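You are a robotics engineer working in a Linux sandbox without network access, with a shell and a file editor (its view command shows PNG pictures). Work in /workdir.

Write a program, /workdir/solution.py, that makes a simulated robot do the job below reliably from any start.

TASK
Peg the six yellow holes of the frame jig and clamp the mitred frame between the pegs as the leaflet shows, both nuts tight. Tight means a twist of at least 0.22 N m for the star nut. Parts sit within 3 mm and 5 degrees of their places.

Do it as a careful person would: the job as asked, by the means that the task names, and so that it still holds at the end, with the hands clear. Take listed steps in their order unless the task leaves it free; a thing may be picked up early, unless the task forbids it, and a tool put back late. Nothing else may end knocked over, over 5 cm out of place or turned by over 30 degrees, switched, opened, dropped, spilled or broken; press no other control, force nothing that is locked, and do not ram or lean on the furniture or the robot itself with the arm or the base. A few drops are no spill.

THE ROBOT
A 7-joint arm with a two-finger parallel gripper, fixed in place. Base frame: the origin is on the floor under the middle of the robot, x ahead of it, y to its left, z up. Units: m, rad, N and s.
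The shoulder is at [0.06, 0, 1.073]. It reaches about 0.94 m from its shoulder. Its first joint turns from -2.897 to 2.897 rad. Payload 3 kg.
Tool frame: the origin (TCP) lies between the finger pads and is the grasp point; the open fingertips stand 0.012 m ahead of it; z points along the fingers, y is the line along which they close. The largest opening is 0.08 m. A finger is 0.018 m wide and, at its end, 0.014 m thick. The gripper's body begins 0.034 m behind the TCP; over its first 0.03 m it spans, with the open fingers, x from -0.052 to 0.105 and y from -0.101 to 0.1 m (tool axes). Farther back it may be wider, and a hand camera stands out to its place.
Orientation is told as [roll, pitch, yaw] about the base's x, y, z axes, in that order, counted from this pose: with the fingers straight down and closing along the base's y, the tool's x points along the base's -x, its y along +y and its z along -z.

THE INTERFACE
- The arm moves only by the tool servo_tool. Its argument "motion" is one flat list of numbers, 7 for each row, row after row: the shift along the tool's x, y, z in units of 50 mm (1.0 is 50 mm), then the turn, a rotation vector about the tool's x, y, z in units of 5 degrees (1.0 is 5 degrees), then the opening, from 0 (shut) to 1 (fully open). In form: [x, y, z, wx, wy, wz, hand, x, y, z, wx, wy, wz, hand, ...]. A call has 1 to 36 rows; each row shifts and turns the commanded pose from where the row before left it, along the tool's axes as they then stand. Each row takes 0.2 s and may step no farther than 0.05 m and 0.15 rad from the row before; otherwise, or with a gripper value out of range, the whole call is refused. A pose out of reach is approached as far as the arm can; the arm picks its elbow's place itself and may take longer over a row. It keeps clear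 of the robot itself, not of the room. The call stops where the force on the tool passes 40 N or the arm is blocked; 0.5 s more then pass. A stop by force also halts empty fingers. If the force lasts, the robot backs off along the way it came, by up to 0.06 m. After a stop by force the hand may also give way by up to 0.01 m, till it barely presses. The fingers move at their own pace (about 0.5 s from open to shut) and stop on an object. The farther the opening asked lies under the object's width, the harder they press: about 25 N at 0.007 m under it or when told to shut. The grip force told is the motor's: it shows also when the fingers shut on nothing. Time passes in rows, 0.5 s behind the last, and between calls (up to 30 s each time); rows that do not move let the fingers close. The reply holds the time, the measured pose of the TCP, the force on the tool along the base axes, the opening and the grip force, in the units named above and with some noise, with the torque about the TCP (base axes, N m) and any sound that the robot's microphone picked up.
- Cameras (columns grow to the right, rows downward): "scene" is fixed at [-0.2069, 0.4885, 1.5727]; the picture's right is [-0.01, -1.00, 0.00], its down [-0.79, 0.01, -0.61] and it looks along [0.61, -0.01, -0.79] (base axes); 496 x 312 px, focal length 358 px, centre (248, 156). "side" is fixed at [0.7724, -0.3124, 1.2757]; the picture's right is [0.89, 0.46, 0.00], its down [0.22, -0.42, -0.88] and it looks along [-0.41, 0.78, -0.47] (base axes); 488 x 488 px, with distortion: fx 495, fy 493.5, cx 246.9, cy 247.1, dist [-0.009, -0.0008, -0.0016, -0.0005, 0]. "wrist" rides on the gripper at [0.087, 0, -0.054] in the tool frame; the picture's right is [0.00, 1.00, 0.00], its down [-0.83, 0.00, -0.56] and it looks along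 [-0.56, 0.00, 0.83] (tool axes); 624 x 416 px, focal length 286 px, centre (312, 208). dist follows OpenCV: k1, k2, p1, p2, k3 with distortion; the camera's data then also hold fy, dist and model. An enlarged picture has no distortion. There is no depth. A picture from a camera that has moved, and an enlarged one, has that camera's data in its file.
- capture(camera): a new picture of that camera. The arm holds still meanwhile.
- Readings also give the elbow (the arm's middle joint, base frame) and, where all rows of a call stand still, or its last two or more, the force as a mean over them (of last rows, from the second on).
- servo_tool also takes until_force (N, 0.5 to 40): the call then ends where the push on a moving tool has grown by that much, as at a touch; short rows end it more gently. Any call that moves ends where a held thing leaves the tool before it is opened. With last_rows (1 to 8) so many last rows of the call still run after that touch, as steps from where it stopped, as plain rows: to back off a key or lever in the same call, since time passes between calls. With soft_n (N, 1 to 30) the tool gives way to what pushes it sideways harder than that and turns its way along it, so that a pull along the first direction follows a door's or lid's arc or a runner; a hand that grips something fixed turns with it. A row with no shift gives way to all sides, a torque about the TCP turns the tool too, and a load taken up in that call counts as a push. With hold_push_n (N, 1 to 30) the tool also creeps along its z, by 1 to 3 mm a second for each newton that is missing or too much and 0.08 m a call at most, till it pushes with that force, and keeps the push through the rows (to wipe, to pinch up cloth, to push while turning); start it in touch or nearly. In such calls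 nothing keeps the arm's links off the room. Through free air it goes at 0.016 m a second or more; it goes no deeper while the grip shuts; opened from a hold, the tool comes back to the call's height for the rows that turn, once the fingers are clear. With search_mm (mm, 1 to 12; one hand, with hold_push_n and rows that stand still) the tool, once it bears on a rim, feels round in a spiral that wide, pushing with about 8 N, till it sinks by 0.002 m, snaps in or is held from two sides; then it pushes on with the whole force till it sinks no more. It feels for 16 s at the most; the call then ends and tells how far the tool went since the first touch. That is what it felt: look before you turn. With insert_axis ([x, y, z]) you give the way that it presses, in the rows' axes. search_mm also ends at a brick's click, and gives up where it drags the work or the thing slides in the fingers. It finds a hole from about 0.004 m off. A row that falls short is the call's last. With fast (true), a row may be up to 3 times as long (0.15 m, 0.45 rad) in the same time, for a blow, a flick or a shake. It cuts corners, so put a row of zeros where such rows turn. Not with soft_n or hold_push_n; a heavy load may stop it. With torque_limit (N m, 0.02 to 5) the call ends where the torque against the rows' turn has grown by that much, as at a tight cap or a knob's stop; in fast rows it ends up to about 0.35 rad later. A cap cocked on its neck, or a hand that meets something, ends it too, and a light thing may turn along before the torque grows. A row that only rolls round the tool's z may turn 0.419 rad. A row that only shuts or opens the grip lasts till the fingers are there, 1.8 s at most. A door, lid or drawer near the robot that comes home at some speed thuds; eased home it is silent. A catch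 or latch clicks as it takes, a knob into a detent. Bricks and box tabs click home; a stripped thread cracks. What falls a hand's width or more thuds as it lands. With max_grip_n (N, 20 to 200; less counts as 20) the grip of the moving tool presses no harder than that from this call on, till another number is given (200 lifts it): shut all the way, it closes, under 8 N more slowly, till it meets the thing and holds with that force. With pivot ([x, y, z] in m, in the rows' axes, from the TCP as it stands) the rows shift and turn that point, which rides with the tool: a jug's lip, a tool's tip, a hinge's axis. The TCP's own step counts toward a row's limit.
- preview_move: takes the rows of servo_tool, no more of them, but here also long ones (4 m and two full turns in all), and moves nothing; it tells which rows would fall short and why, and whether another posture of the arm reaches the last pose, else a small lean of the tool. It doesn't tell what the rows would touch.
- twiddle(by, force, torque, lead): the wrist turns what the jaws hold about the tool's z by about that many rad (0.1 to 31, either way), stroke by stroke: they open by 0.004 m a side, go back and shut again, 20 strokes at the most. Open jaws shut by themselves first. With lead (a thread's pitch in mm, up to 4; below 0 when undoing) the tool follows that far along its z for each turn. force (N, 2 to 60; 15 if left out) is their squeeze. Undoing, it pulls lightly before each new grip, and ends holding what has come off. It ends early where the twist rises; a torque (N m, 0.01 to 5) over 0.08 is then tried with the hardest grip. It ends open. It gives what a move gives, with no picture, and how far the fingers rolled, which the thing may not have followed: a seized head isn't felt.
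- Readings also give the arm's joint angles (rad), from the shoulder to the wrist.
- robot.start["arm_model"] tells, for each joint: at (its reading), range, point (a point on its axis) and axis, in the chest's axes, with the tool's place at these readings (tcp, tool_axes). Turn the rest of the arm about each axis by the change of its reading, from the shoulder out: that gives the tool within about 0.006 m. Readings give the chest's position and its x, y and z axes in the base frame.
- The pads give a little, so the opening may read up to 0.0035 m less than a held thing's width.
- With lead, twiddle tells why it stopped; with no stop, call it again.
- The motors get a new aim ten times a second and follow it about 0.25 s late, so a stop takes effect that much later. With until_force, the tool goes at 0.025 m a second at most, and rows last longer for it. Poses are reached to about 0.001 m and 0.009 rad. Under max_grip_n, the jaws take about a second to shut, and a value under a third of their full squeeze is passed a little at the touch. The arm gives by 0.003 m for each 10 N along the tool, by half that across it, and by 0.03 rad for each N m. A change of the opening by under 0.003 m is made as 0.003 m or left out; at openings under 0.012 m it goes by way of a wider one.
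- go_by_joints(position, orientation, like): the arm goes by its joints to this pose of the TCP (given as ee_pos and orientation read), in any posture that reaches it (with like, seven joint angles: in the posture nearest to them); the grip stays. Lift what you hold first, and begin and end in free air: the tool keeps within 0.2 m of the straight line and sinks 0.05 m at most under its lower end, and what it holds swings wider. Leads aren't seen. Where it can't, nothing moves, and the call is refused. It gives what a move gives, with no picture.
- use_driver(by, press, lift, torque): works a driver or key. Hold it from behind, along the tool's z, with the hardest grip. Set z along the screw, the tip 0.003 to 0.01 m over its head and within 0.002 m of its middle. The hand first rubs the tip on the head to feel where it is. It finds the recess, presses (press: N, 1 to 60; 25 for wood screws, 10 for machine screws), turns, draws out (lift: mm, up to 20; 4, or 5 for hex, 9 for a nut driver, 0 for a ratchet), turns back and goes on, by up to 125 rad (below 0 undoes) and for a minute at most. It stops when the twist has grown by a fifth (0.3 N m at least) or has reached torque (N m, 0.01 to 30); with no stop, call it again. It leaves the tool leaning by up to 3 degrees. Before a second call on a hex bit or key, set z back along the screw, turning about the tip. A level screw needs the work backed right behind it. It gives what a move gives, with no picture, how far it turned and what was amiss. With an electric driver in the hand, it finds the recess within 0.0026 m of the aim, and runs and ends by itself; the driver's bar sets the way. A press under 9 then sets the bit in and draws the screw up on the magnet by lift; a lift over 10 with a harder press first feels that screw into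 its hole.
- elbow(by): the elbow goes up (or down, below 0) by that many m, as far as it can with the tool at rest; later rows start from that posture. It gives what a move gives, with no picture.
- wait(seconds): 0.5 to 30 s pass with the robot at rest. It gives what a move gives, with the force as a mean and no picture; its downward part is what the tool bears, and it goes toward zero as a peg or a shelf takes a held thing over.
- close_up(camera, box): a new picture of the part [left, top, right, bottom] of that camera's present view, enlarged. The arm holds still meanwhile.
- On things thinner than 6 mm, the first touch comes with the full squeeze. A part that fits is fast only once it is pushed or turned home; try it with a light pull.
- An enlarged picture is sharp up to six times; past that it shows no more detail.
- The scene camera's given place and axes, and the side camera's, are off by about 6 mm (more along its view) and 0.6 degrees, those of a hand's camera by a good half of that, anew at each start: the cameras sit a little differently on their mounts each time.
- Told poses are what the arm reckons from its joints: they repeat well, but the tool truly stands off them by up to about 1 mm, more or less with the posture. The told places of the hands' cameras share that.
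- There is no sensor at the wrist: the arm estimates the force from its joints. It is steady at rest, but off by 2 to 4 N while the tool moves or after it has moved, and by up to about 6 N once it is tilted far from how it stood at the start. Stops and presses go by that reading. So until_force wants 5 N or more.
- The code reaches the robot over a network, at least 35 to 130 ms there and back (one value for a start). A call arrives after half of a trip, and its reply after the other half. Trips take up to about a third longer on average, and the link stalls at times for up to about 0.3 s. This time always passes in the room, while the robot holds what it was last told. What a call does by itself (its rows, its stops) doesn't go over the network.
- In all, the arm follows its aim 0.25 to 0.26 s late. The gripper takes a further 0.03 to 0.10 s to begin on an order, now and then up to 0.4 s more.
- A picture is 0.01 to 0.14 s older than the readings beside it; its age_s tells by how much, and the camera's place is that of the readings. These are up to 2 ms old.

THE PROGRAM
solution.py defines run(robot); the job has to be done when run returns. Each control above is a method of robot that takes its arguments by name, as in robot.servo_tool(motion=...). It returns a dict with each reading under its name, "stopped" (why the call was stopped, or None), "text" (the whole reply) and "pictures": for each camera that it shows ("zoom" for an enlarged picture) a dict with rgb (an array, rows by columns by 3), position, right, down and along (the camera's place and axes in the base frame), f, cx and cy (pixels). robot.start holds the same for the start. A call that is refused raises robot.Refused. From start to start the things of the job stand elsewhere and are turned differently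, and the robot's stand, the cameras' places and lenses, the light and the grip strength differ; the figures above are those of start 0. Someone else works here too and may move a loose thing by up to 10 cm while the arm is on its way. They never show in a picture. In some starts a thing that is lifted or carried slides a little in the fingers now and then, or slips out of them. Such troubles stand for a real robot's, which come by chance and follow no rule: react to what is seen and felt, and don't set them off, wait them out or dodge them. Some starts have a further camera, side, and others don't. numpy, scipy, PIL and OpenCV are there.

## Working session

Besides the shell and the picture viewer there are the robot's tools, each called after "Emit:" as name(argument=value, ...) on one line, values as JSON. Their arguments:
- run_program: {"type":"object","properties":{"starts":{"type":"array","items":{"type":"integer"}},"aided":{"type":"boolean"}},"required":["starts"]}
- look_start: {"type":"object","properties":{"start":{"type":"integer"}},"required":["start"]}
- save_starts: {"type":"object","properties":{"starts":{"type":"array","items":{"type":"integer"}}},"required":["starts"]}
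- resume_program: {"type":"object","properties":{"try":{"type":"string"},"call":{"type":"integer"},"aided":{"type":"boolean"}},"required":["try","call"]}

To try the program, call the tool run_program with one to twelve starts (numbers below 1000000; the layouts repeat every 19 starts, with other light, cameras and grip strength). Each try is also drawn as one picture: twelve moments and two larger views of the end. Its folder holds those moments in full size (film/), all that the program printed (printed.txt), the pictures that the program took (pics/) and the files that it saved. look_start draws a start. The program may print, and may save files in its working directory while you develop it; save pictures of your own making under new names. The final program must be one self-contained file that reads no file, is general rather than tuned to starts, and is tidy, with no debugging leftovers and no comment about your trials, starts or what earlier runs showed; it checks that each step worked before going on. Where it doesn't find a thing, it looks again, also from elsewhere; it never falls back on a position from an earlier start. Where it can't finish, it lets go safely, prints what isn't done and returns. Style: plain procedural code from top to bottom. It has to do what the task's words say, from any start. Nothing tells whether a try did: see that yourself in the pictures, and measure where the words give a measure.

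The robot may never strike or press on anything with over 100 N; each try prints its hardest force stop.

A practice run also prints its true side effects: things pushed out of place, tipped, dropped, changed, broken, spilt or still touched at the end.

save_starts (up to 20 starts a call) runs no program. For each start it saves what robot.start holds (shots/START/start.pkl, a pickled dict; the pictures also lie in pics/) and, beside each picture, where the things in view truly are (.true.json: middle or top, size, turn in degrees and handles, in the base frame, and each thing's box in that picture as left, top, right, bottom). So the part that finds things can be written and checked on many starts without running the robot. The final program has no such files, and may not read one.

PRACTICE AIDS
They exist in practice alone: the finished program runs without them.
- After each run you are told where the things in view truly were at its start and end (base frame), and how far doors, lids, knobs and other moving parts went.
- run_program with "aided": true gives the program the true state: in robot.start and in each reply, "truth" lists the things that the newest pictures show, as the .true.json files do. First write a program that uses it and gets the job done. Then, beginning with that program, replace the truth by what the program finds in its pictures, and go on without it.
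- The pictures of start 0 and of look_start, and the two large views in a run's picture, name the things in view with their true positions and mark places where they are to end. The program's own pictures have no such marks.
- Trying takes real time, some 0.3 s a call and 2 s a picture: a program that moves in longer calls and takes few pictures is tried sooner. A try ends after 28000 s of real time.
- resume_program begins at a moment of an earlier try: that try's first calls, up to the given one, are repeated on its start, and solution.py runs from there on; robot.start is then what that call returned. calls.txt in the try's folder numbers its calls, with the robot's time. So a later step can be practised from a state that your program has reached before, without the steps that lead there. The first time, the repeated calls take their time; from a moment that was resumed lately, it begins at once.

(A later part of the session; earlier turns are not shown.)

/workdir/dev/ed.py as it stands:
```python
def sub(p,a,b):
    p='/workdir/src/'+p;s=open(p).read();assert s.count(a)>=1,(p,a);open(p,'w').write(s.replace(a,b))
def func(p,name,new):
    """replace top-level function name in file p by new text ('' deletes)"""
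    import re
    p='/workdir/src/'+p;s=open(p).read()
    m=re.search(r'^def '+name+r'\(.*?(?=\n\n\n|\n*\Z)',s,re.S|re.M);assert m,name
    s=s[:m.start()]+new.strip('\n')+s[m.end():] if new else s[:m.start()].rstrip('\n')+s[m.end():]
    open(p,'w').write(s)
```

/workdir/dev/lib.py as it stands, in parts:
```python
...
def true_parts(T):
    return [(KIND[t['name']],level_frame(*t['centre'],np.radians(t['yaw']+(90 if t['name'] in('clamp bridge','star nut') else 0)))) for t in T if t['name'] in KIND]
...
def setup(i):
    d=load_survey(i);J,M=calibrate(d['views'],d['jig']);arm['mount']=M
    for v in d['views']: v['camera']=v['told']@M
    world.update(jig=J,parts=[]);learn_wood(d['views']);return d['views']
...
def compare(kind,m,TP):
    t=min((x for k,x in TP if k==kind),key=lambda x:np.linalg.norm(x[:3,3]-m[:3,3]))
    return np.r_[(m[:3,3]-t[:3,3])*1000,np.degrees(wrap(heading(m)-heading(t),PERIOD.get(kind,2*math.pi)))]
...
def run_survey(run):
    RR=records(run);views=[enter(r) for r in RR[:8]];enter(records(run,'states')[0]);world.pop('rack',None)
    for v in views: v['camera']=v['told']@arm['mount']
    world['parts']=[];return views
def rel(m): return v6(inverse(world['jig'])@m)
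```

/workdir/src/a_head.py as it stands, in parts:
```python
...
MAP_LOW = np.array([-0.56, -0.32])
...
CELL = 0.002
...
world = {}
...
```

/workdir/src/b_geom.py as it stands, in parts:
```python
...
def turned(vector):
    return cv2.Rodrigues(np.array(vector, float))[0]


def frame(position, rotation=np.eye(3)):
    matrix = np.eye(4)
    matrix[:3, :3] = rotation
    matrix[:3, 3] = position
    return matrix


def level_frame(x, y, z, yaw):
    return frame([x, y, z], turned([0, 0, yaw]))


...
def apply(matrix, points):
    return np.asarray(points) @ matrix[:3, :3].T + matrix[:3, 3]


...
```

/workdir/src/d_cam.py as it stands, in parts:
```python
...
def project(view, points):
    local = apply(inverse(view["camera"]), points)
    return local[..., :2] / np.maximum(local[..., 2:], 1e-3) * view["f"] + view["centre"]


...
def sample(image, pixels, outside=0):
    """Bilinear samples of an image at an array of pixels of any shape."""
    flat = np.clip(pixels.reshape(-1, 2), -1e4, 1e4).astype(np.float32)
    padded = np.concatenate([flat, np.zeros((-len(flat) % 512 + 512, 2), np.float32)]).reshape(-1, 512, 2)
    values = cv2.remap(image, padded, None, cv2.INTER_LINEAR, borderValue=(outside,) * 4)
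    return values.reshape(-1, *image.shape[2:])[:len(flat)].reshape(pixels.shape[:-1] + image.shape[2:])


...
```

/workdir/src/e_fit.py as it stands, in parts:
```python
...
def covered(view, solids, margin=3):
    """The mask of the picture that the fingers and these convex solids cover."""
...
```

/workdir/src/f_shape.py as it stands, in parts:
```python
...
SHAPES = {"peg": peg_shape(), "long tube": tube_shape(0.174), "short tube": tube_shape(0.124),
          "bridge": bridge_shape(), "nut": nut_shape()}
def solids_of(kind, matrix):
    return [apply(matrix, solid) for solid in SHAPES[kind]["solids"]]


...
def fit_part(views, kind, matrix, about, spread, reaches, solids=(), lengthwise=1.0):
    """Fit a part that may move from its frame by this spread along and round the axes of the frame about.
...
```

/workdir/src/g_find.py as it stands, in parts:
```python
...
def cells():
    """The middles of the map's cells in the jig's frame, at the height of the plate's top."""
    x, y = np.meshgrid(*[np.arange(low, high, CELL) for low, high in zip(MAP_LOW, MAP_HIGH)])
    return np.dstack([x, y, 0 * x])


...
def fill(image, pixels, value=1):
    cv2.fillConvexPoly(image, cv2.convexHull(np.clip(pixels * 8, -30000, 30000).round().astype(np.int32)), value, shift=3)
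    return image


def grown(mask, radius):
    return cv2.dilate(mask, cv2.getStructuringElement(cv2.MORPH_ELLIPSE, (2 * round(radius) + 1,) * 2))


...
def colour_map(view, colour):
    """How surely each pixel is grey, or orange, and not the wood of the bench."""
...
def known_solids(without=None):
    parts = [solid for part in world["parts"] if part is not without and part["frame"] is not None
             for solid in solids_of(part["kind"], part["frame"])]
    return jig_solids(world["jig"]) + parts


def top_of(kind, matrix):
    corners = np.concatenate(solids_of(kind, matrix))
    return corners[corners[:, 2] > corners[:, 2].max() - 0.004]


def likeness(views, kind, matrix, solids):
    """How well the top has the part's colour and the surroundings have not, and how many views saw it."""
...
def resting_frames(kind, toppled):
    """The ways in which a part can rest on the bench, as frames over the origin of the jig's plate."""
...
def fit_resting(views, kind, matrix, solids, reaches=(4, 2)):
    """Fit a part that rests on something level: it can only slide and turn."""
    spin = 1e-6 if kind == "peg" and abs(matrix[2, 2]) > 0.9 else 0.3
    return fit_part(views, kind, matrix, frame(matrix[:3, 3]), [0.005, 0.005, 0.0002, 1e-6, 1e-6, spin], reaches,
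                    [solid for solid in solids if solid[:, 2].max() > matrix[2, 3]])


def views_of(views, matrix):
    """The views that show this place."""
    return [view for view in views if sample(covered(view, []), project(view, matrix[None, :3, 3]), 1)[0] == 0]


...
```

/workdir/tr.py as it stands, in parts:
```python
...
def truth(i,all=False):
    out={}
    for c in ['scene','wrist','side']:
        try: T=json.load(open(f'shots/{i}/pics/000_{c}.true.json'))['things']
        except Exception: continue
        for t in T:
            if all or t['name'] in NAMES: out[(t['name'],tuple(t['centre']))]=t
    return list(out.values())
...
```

View /workdir/all_scene.png

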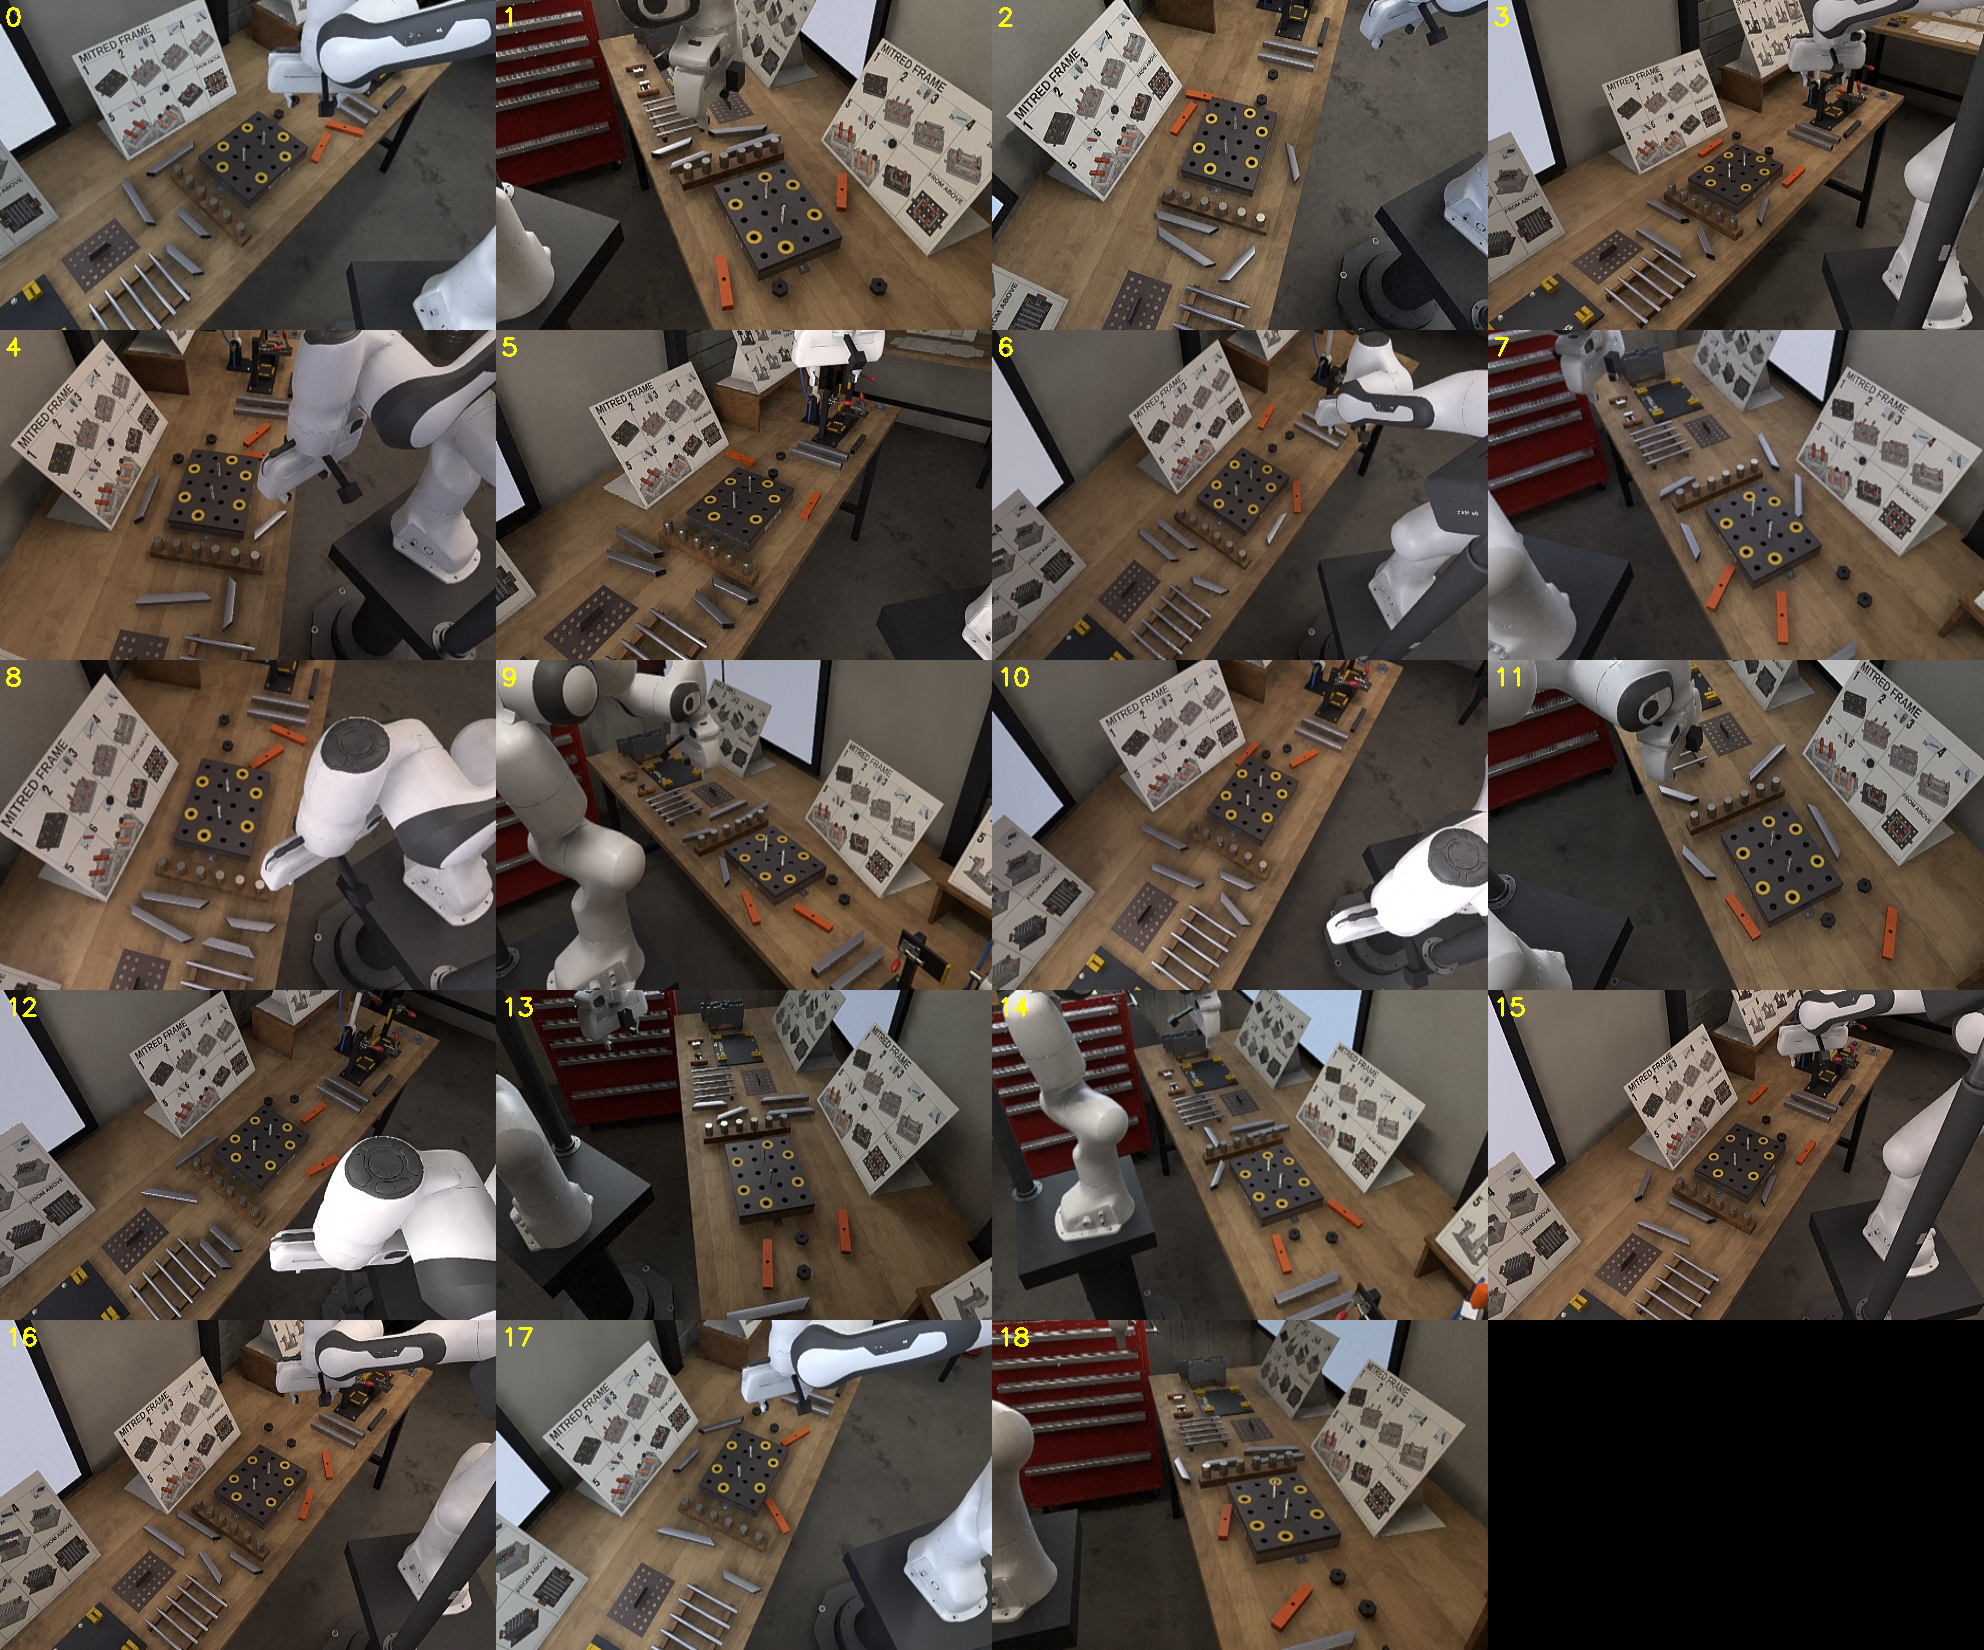

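```bash
cd /workdir && python - <<'E'
exec(open('dev/ed.py').read())
func('g_find.py','candidates','''
def candidates(views, kind, rest, solids):
    """Frames at which a level map of the part's colour matches the outline of its top, the best first."""
    top = top_of(kind, rest)
    points = apply(world["jig"], cells() + [0, 0, top[:, 2].max()])
    fused = np.full(points.shape[:2], 2, np.float32)
    for view in views:
        colour = np.where(covered(view, solids, 1), 2, colour_map(view, SHAPES[kind]["colour"])).astype(np.float32)
        fused = np.minimum(fused, sample(colour, project(view, points), 2))
    fused[fused > 1.01] = 0
    if "clutter" in world:
        fused[world["clutter"] > 0.015] *= 0.4
    size = round(max(SHAPES[kind]["length"], SHAPES[kind]["height"]) / 2 / CELL) + 14
    round_top = kind in ("peg", "nut") and abs(rest[2, 2]) > 0.9
    best, best_yaw = np.full(fused.shape, -1, np.float32), np.zeros(fused.shape)
    for yaw in [0] if round_top else np.radians(np.arange(0, 360, 4)):
        turn, blank = level_frame(0, 0, 0, yaw), np.zeros((2 * size + 1,) * 2, np.uint8)
        inside = fill(blank.copy(), apply(turn, top)[:, :2] / CELL + size)
        whole = fill(blank, np.concatenate(solids_of(kind, turn @ rest))[:, :2] / CELL + size)
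        around = grown(whole, 5) - grown(whole, 1)
        match = cv2.filter2D(fused, -1, (inside / inside.sum() - 1.5 * around / around.sum()).astype(np.float32),
                             borderType=cv2.BORDER_CONSTANT)
        best_yaw[match > best] = yaw
        best = np.maximum(best, match)
    peaks = np.argwhere((best == ndimage.maximum_filter(best, 11)) & (best > 0.4))
    return [world["jig"] @ level_frame(*(MAP_LOW + CELL * np.array(cell[::-1])), 0, best_yaw[cell]) @ rest
            for cell in sorted(map(tuple, peaks), key=lambda cell: -best[cell])]
''')
E
cat > dev/v1.py <<'E'
exec(open('dev/lib.py').read())
def views_for(s): return setup(int(s)) if len(s)<3 else run_survey(s)
for s in sys.argv[1:]:
    views=views_for(s);i=int(s.split('start')[-1]);TP=true_parts(truth(i%19));world.pop('clutter',None)
    solids=known_solids()+[x for k,m in TP if k=='peg' for x in solids_of(k,m)]
    for kind in ('long tube','short tube'):
        rest=resting_frames(kind,False)[0];t=time.time();C=candidates(views,kind,rest,solids);t=time.time()-t;out=[]
        for g in C[:9]:
            near=views_of(views,g)
            if not near: continue
            R=[]
            for turn in (0,math.pi):
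                m,sup,_=fit_resting(near,kind,frame(g[:3,3],turned([0,0,turn])@g[:3,:3]),solids)
                sc,seen=likeness(near,kind,m,solids)
                ends=fit_part(near,kind,m,m,[1e-6]*6,(2,),[x for x in solids if x[:,2].max()>m[2,3]],0)[1]
                e=compare(kind,m,TP);ok=np.linalg.norm(e[:2])<4 and abs(e[3])<5
                if sc>0.45 and sup>0.3: out.append(f"{'T' if ok else 'f'}{rel(m)[0]:.0f}:{sc:.2f}/{sup:.2f}/{ends:.2f}")
        print(s,kind[0],len(C),f'{t:.1f}s',' '.join(out))
E
python dev/v1.py 011_start4 011_start2 0 5 9
```

```text
011_start4 l 17 0.8s T-307:1.00/0.93/0.82 f-308:0.87/0.75/0.17 T-45:0.99/0.86/0.79 f-48:0.88/0.73/0.21 f350:0.75/0.49/0.46 f349:0.53/0.46/0.18 f350:0.69/0.42/0.24 f349:0.60/0.57/0.27 f409:0.69/0.67/0.56 f409:0.56/0.51/0.11 f409:0.71/0.53/0.24 f409:0.62/0.60/0.30 f-270:0.79/0.75/0.56 f-276:0.77/0.71/0.17 f-321:0.63/0.72/0.61 f-320:0.56/0.66/0.28
011_start4 s 26 0.7s T-295:0.96/0.95/1.00 f-295:0.78/0.72/0.19 f-313:0.79/0.83/0.46 f-313:0.69/0.70/0.10 f-301:0.81/0.78/0.45 f-302:0.74/0.69/0.15 f505:0.78/0.69/0.20 f504:0.74/0.58/0.32 f-20:0.86/0.77/0.45 f-24:0.72/0.75/0.18 f-69:0.86/0.78/0.44 f-69:0.76/0.73/0.19 T-77:0.98/0.68/0.84 f-79:0.79/0.55/0.22 f349:0.67/0.64/0.57 f349:0.49/0.47/0.14 f409:0.67/0.69/0.55 f409:0.53/0.48/0.20
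011_start2 l 18 0.8s T-304:0.92/0.88/0.91 f-304:0.87/0.72/0.19 T-245:0.98/0.93/0.95 f-245:0.89/0.76/0.22 f348:0.70/0.56/0.69 f348:0.55/0.39/0.19 f409:0.74/0.68/0.68 f408:0.64/0.53/0.20 f349:0.63/0.40/0.21 f348:0.59/0.47/0.21 f408:0.76/0.56/0.28 f408:0.65/0.59/0.35 f-294:0.79/0.70/0.24 f-298:0.76/0.67/0.32 f22:0.66/0.54/0.45 f19:0.56/0.50/0.20
011_start2 s 28 0.7s T-299:1.00/0.92/1.00 f-301:0.87/0.74/0.27 T-0:0.95/0.74/0.91 f-0:0.74/0.51/0.22 f-310:0.75/0.77/0.49 f-310:0.76/0.68/0.19 f506:0.79/0.71/0.34 f505:0.73/0.69/0.27 f-246:0.76/0.70/0.50 f-246:0.70/0.73/0.20 f-245:0.76/0.83/0.60 f-245:0.75/0.73/0.19 f-297:0.69/0.81/0.66 f-298:0.73/0.63/0.18 f348:0.69/0.62/0.63 f348:0.51/0.42/0.19 f408:0.70/0.73/0.75 f408:0.52/0.56/0.20
0 l 21 0.8s T-323:1.00/0.97/0.98 f-322:0.92/0.75/0.12 T-168:1.00/0.95/0.78 f-169:0.90/0.79/0.19 f-338:0.72/0.66/0.13 f-338:0.74/0.67/0.20 f-336:0.66/0.66/0.20 f-336:0.67/0.63/0.12 f-340:0.74/0.74/0.63 f-340:0.68/0.62/0.14 f348:0.58/0.67/0.46 f348:0.52/0.56/0.19 f348:0.48/0.63/0.20 f-261:0.73/0.60/0.07 f-261:0.73/0.62/0.14
0 s 30 0.7s T-337:0.99/0.98/0.96 f-337:0.80/0.69/0.14 T-260:0.97/0.92/0.99 f-260:0.84/0.61/0.10 f-327:0.77/0.88/0.52 f-326:0.77/0.69/0.10 f504:0.82/0.70/0.25 f503:0.77/0.74/0.18 f-319:0.77/0.84/0.46 f-319:0.72/0.68/0.11 f-143:0.85/0.84/0.41 f-142:0.71/0.77/0.19 f-192:0.91/0.85/0.48 f-195:0.75/0.77/0.16 f349:0.60/0.72/0.71
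5 l 14 0.8s T-312:0.99/0.80/0.98 f-313:0.89/0.63/0.19 T-260:0.99/0.87/0.96 f-260:0.91/0.68/0.19 f-310:0.72/0.64/0.19 f-310:0.71/0.60/0.11 f350:0.73/0.58/0.29 f350:0.62/0.58/0.30 f-251:0.68/0.50/0.06 f-251:0.63/0.50/0.12 f349:0.51/0.49/0.23 f349:0.56/0.50/0.12 f518:0.77/0.75/0.23 f521:0.88/0.79/0.15 f478:0.49/0.62/0.21 f-429:0.59/0.42/0.20 f-429:0.54/0.44/0.26
5 s 25 0.7s T-312:1.00/0.99/0.96 f-313:0.78/0.70/0.16 T-250:0.96/0.82/0.82 f-250:0.87/0.57/0.20 f-308:0.74/0.75/0.58 f-308:0.69/0.60/0.15 f503:0.81/0.70/0.22 f504:0.76/0.74/0.26 f-317:0.78/0.70/0.49 f-317:0.71/0.55/0.20 f-260:0.87/0.80/0.64 f-260:0.78/0.59/0.14 f-260:0.80/0.79/0.46 f-260:0.76/0.62/0.14 f348:0.57/0.72/0.66
9 l 21 0.8s T-328:1.00/0.96/0.98 f-328:0.87/0.73/0.27 T-255:0.99/0.76/0.77 f-255:0.87/0.65/0.25 f411:0.84/0.76/0.52 f411:0.77/0.71/0.27 f351:0.83/0.60/0.53 f351:0.75/0.63/0.26 f351:0.84/0.69/0.45 f351:0.79/0.60/0.27 f411:0.87/0.72/0.27 f411:0.77/0.73/0.28 f-268:0.82/0.67/0.21 f-268:0.82/0.65/0.25 f-266:0.79/0.67/0.27 f-266:0.79/0.63/0.20 f-264:0.77/0.62/0.20 f-265:0.77/0.62/0.20
9 s 34 0.7s T-266:0.99/0.82/0.88 f-266:0.90/0.66/0.27 T-66:0.99/0.66/0.73 f-69:0.79/0.52/0.20 f-330:0.85/0.94/0.69 f-329:0.73/0.72/0.21 f-328:0.83/0.88/0.62 f-327:0.74/0.66/0.28 f350:0.84/0.61/0.68 f351:0.74/0.51/0.24 f411:0.79/0.71/0.47 f411:0.68/0.63/0.21 f505:0.76/0.66/0.27 f506:0.72/0.72/0.34 f-250:0.76/0.65/0.47 f-250:0.66/0.62/0.24 f351:0.75/0.63/0.38 f351:0.76/0.67/0.28
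```

```bash
cd /workdir && grep -n "twidd" runs/010_start0/log.txt | cut -c1-700; tail -5 runs/010_start0/calls.txt; grep -h "twidd" runs/00[2-8]*/printed.txt | head -10 | cut -c1-400; ls runs/010_start0; grep "NEXT\|PICK" runs/011_start1/log.txt | head -30
```

```text
303:[281 t381]     twidd 0 {'by': 31, 'lead': 1.25, 'torque': 0.4} [0.4347, 0.4778, 0.8364] [0.005, -0.002, -1.494] F [1.3, -0.1, -0.3] T [-0.07, 0.35, 0.0] o 0.051 {'fingers rolled': 19.024, 'strokes': 7} 
304:[282 t446]     twidd 0 {'by': 31, 'lead': 1.25, 'torque': 0.4} [0.4347, 0.4779, 0.8344] [-0.003, 0.007, -1.325] F [1.4, 0.3, -0.6] T [-0.04, 0.22, 0.13] o 0.051 {'fingers rolled': 15.533, 'strokes': 6} 
305:[283 t506]     twidd 0 {'by': 31, 'lead': 1.25, 'torque': 0.4} [0.4349, 0.4772, 0.8354] [-0.002, -0.007, 2.78] F [-0.2, 0.3, -1.7] T [-0.1, 0.06, -0.02] o 0.0512 {'stopped': 'the twist at the wrist rose to the torque asked for', 'fingers rolled': 7.575, 'strokes': 8} 
320:[296 t589]     twidd 0 {'by': 31, 'lead': 1.25, 'torque': 0.4} [0.4923, 0.4206, 0.8361] [0.007, -0.004, -1.498] F [-0.4, -0.2, -0.1] T [-0.04, -0.13, 0.02] o 0.0512 {'fingers rolled': 20.071, 'strokes': 7} 
321:[297 t655]     twidd 0 {'by': 31, 'lead': 1.25, 'torque': 0.4} [0.4914, 0.4208, 0.8342] [-0.009, -0.004, -1.506] F [0.3, 0.5, -0.5] T [-0.03, 0.22, 0.03] o 0.051 {'fingers rolled': 15.708, 'strokes': 6} 
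322:[298 t716]     twidd 0 {'by': 31, 'lead': 1.25, 'torque': 0.4} [0.4916, 0.4207, 0.8338] [0.002, 0.005, -0.246] F [1.2, -0.7, -0.3] T [-0.08, 0.24, -0.06] o 0.0512 {'stopped': 'the twist at the wrist rose to the torque asked for', 'fingers rolled': 2.356, 'strokes': 4} 
297 715.9 s twiddle
298 748.9 s twiddle
299 750.2 s servo_tool
300 750.4 s capture
301 751.6 s servo_tool
calls.txt
film
film.png
log.txt
pics
printed.txt
solution.py
states.pkl
views.pkl
[16 t20] NEXT peg real 39
[16 t20] PICK peg (-194.9 4 -8.4 0 0 0) grip (0 0 13 0 0 135) 0.041
[29 t41] NEXT peg real 62
[29 t41] PICK peg (-194.7 -92.1 -8.4 0 0 0) grip (0 0 13 0 0 135) 0.041
[42 t58] NEXT peg real 84
[42 t58] PICK peg (-194.8 52.1 -8.3 0 0 0) grip (0 0 13 0 0 135) 0.041
[55 t72] NEXT peg real 103
[55 t72] PICK peg (-194.6 -140.1 -8.5 0 0 0) grip (0 0 13 0 0 135) 0.041
[68 t87] NEXT peg real 122
[68 t87] PICK peg (-194.8 -44 -8.5 0 0 0) grip (0 0 13 0 0 135) 0.041
[83 t111] NEXT peg real 155
[83 t111] PICK peg (-194.8 100 -8.1 0 0 0) grip (0 0 13 0 0 135) 0.041
[96 t128] NEXT long tube real 176
[96 t128] PICK long tube (-254.1 62.6 -30.5 0 0 91.4) grip (0 0 7 0 0 0) 0.036000000000000004
[111 t147] NEXT long tube real 205
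[111 t147] PICK long tube (-321.4 50.5 -30.3 0 0 -106) grip (-4 0 7 0 0 180) 0.036000000000000004
[126 t168] NEXT short tube real 232
[126 t168] PICK short tube (-326.5 -140.5 -30 0 0 -82.3) grip (20 0 9 10.8 0 179.7) 0.036000000000000004
[142 t188] NEXT short tube real 261
[142 t188] PICK short tube (-262.1 -117.1 -30.6 0 0 97.1) grip (20 0 9 0 6.9 0) 0.036000000000000004
[158 t208] NEXT bridge real 289
[158 t208] PICK bridge (100.3 -165.4 -32.6 0 0 165.1) grip (0 0 7 0 0 0) 0.038
[171 t227] NEXT bridge real 315
[171 t227] PICK bridge (-8.3 192.5 -32.4 0 0 144.7) grip (-8 0 8 0 -6.9 0) 0.038
[184 t244] NEXT nut real 338
```

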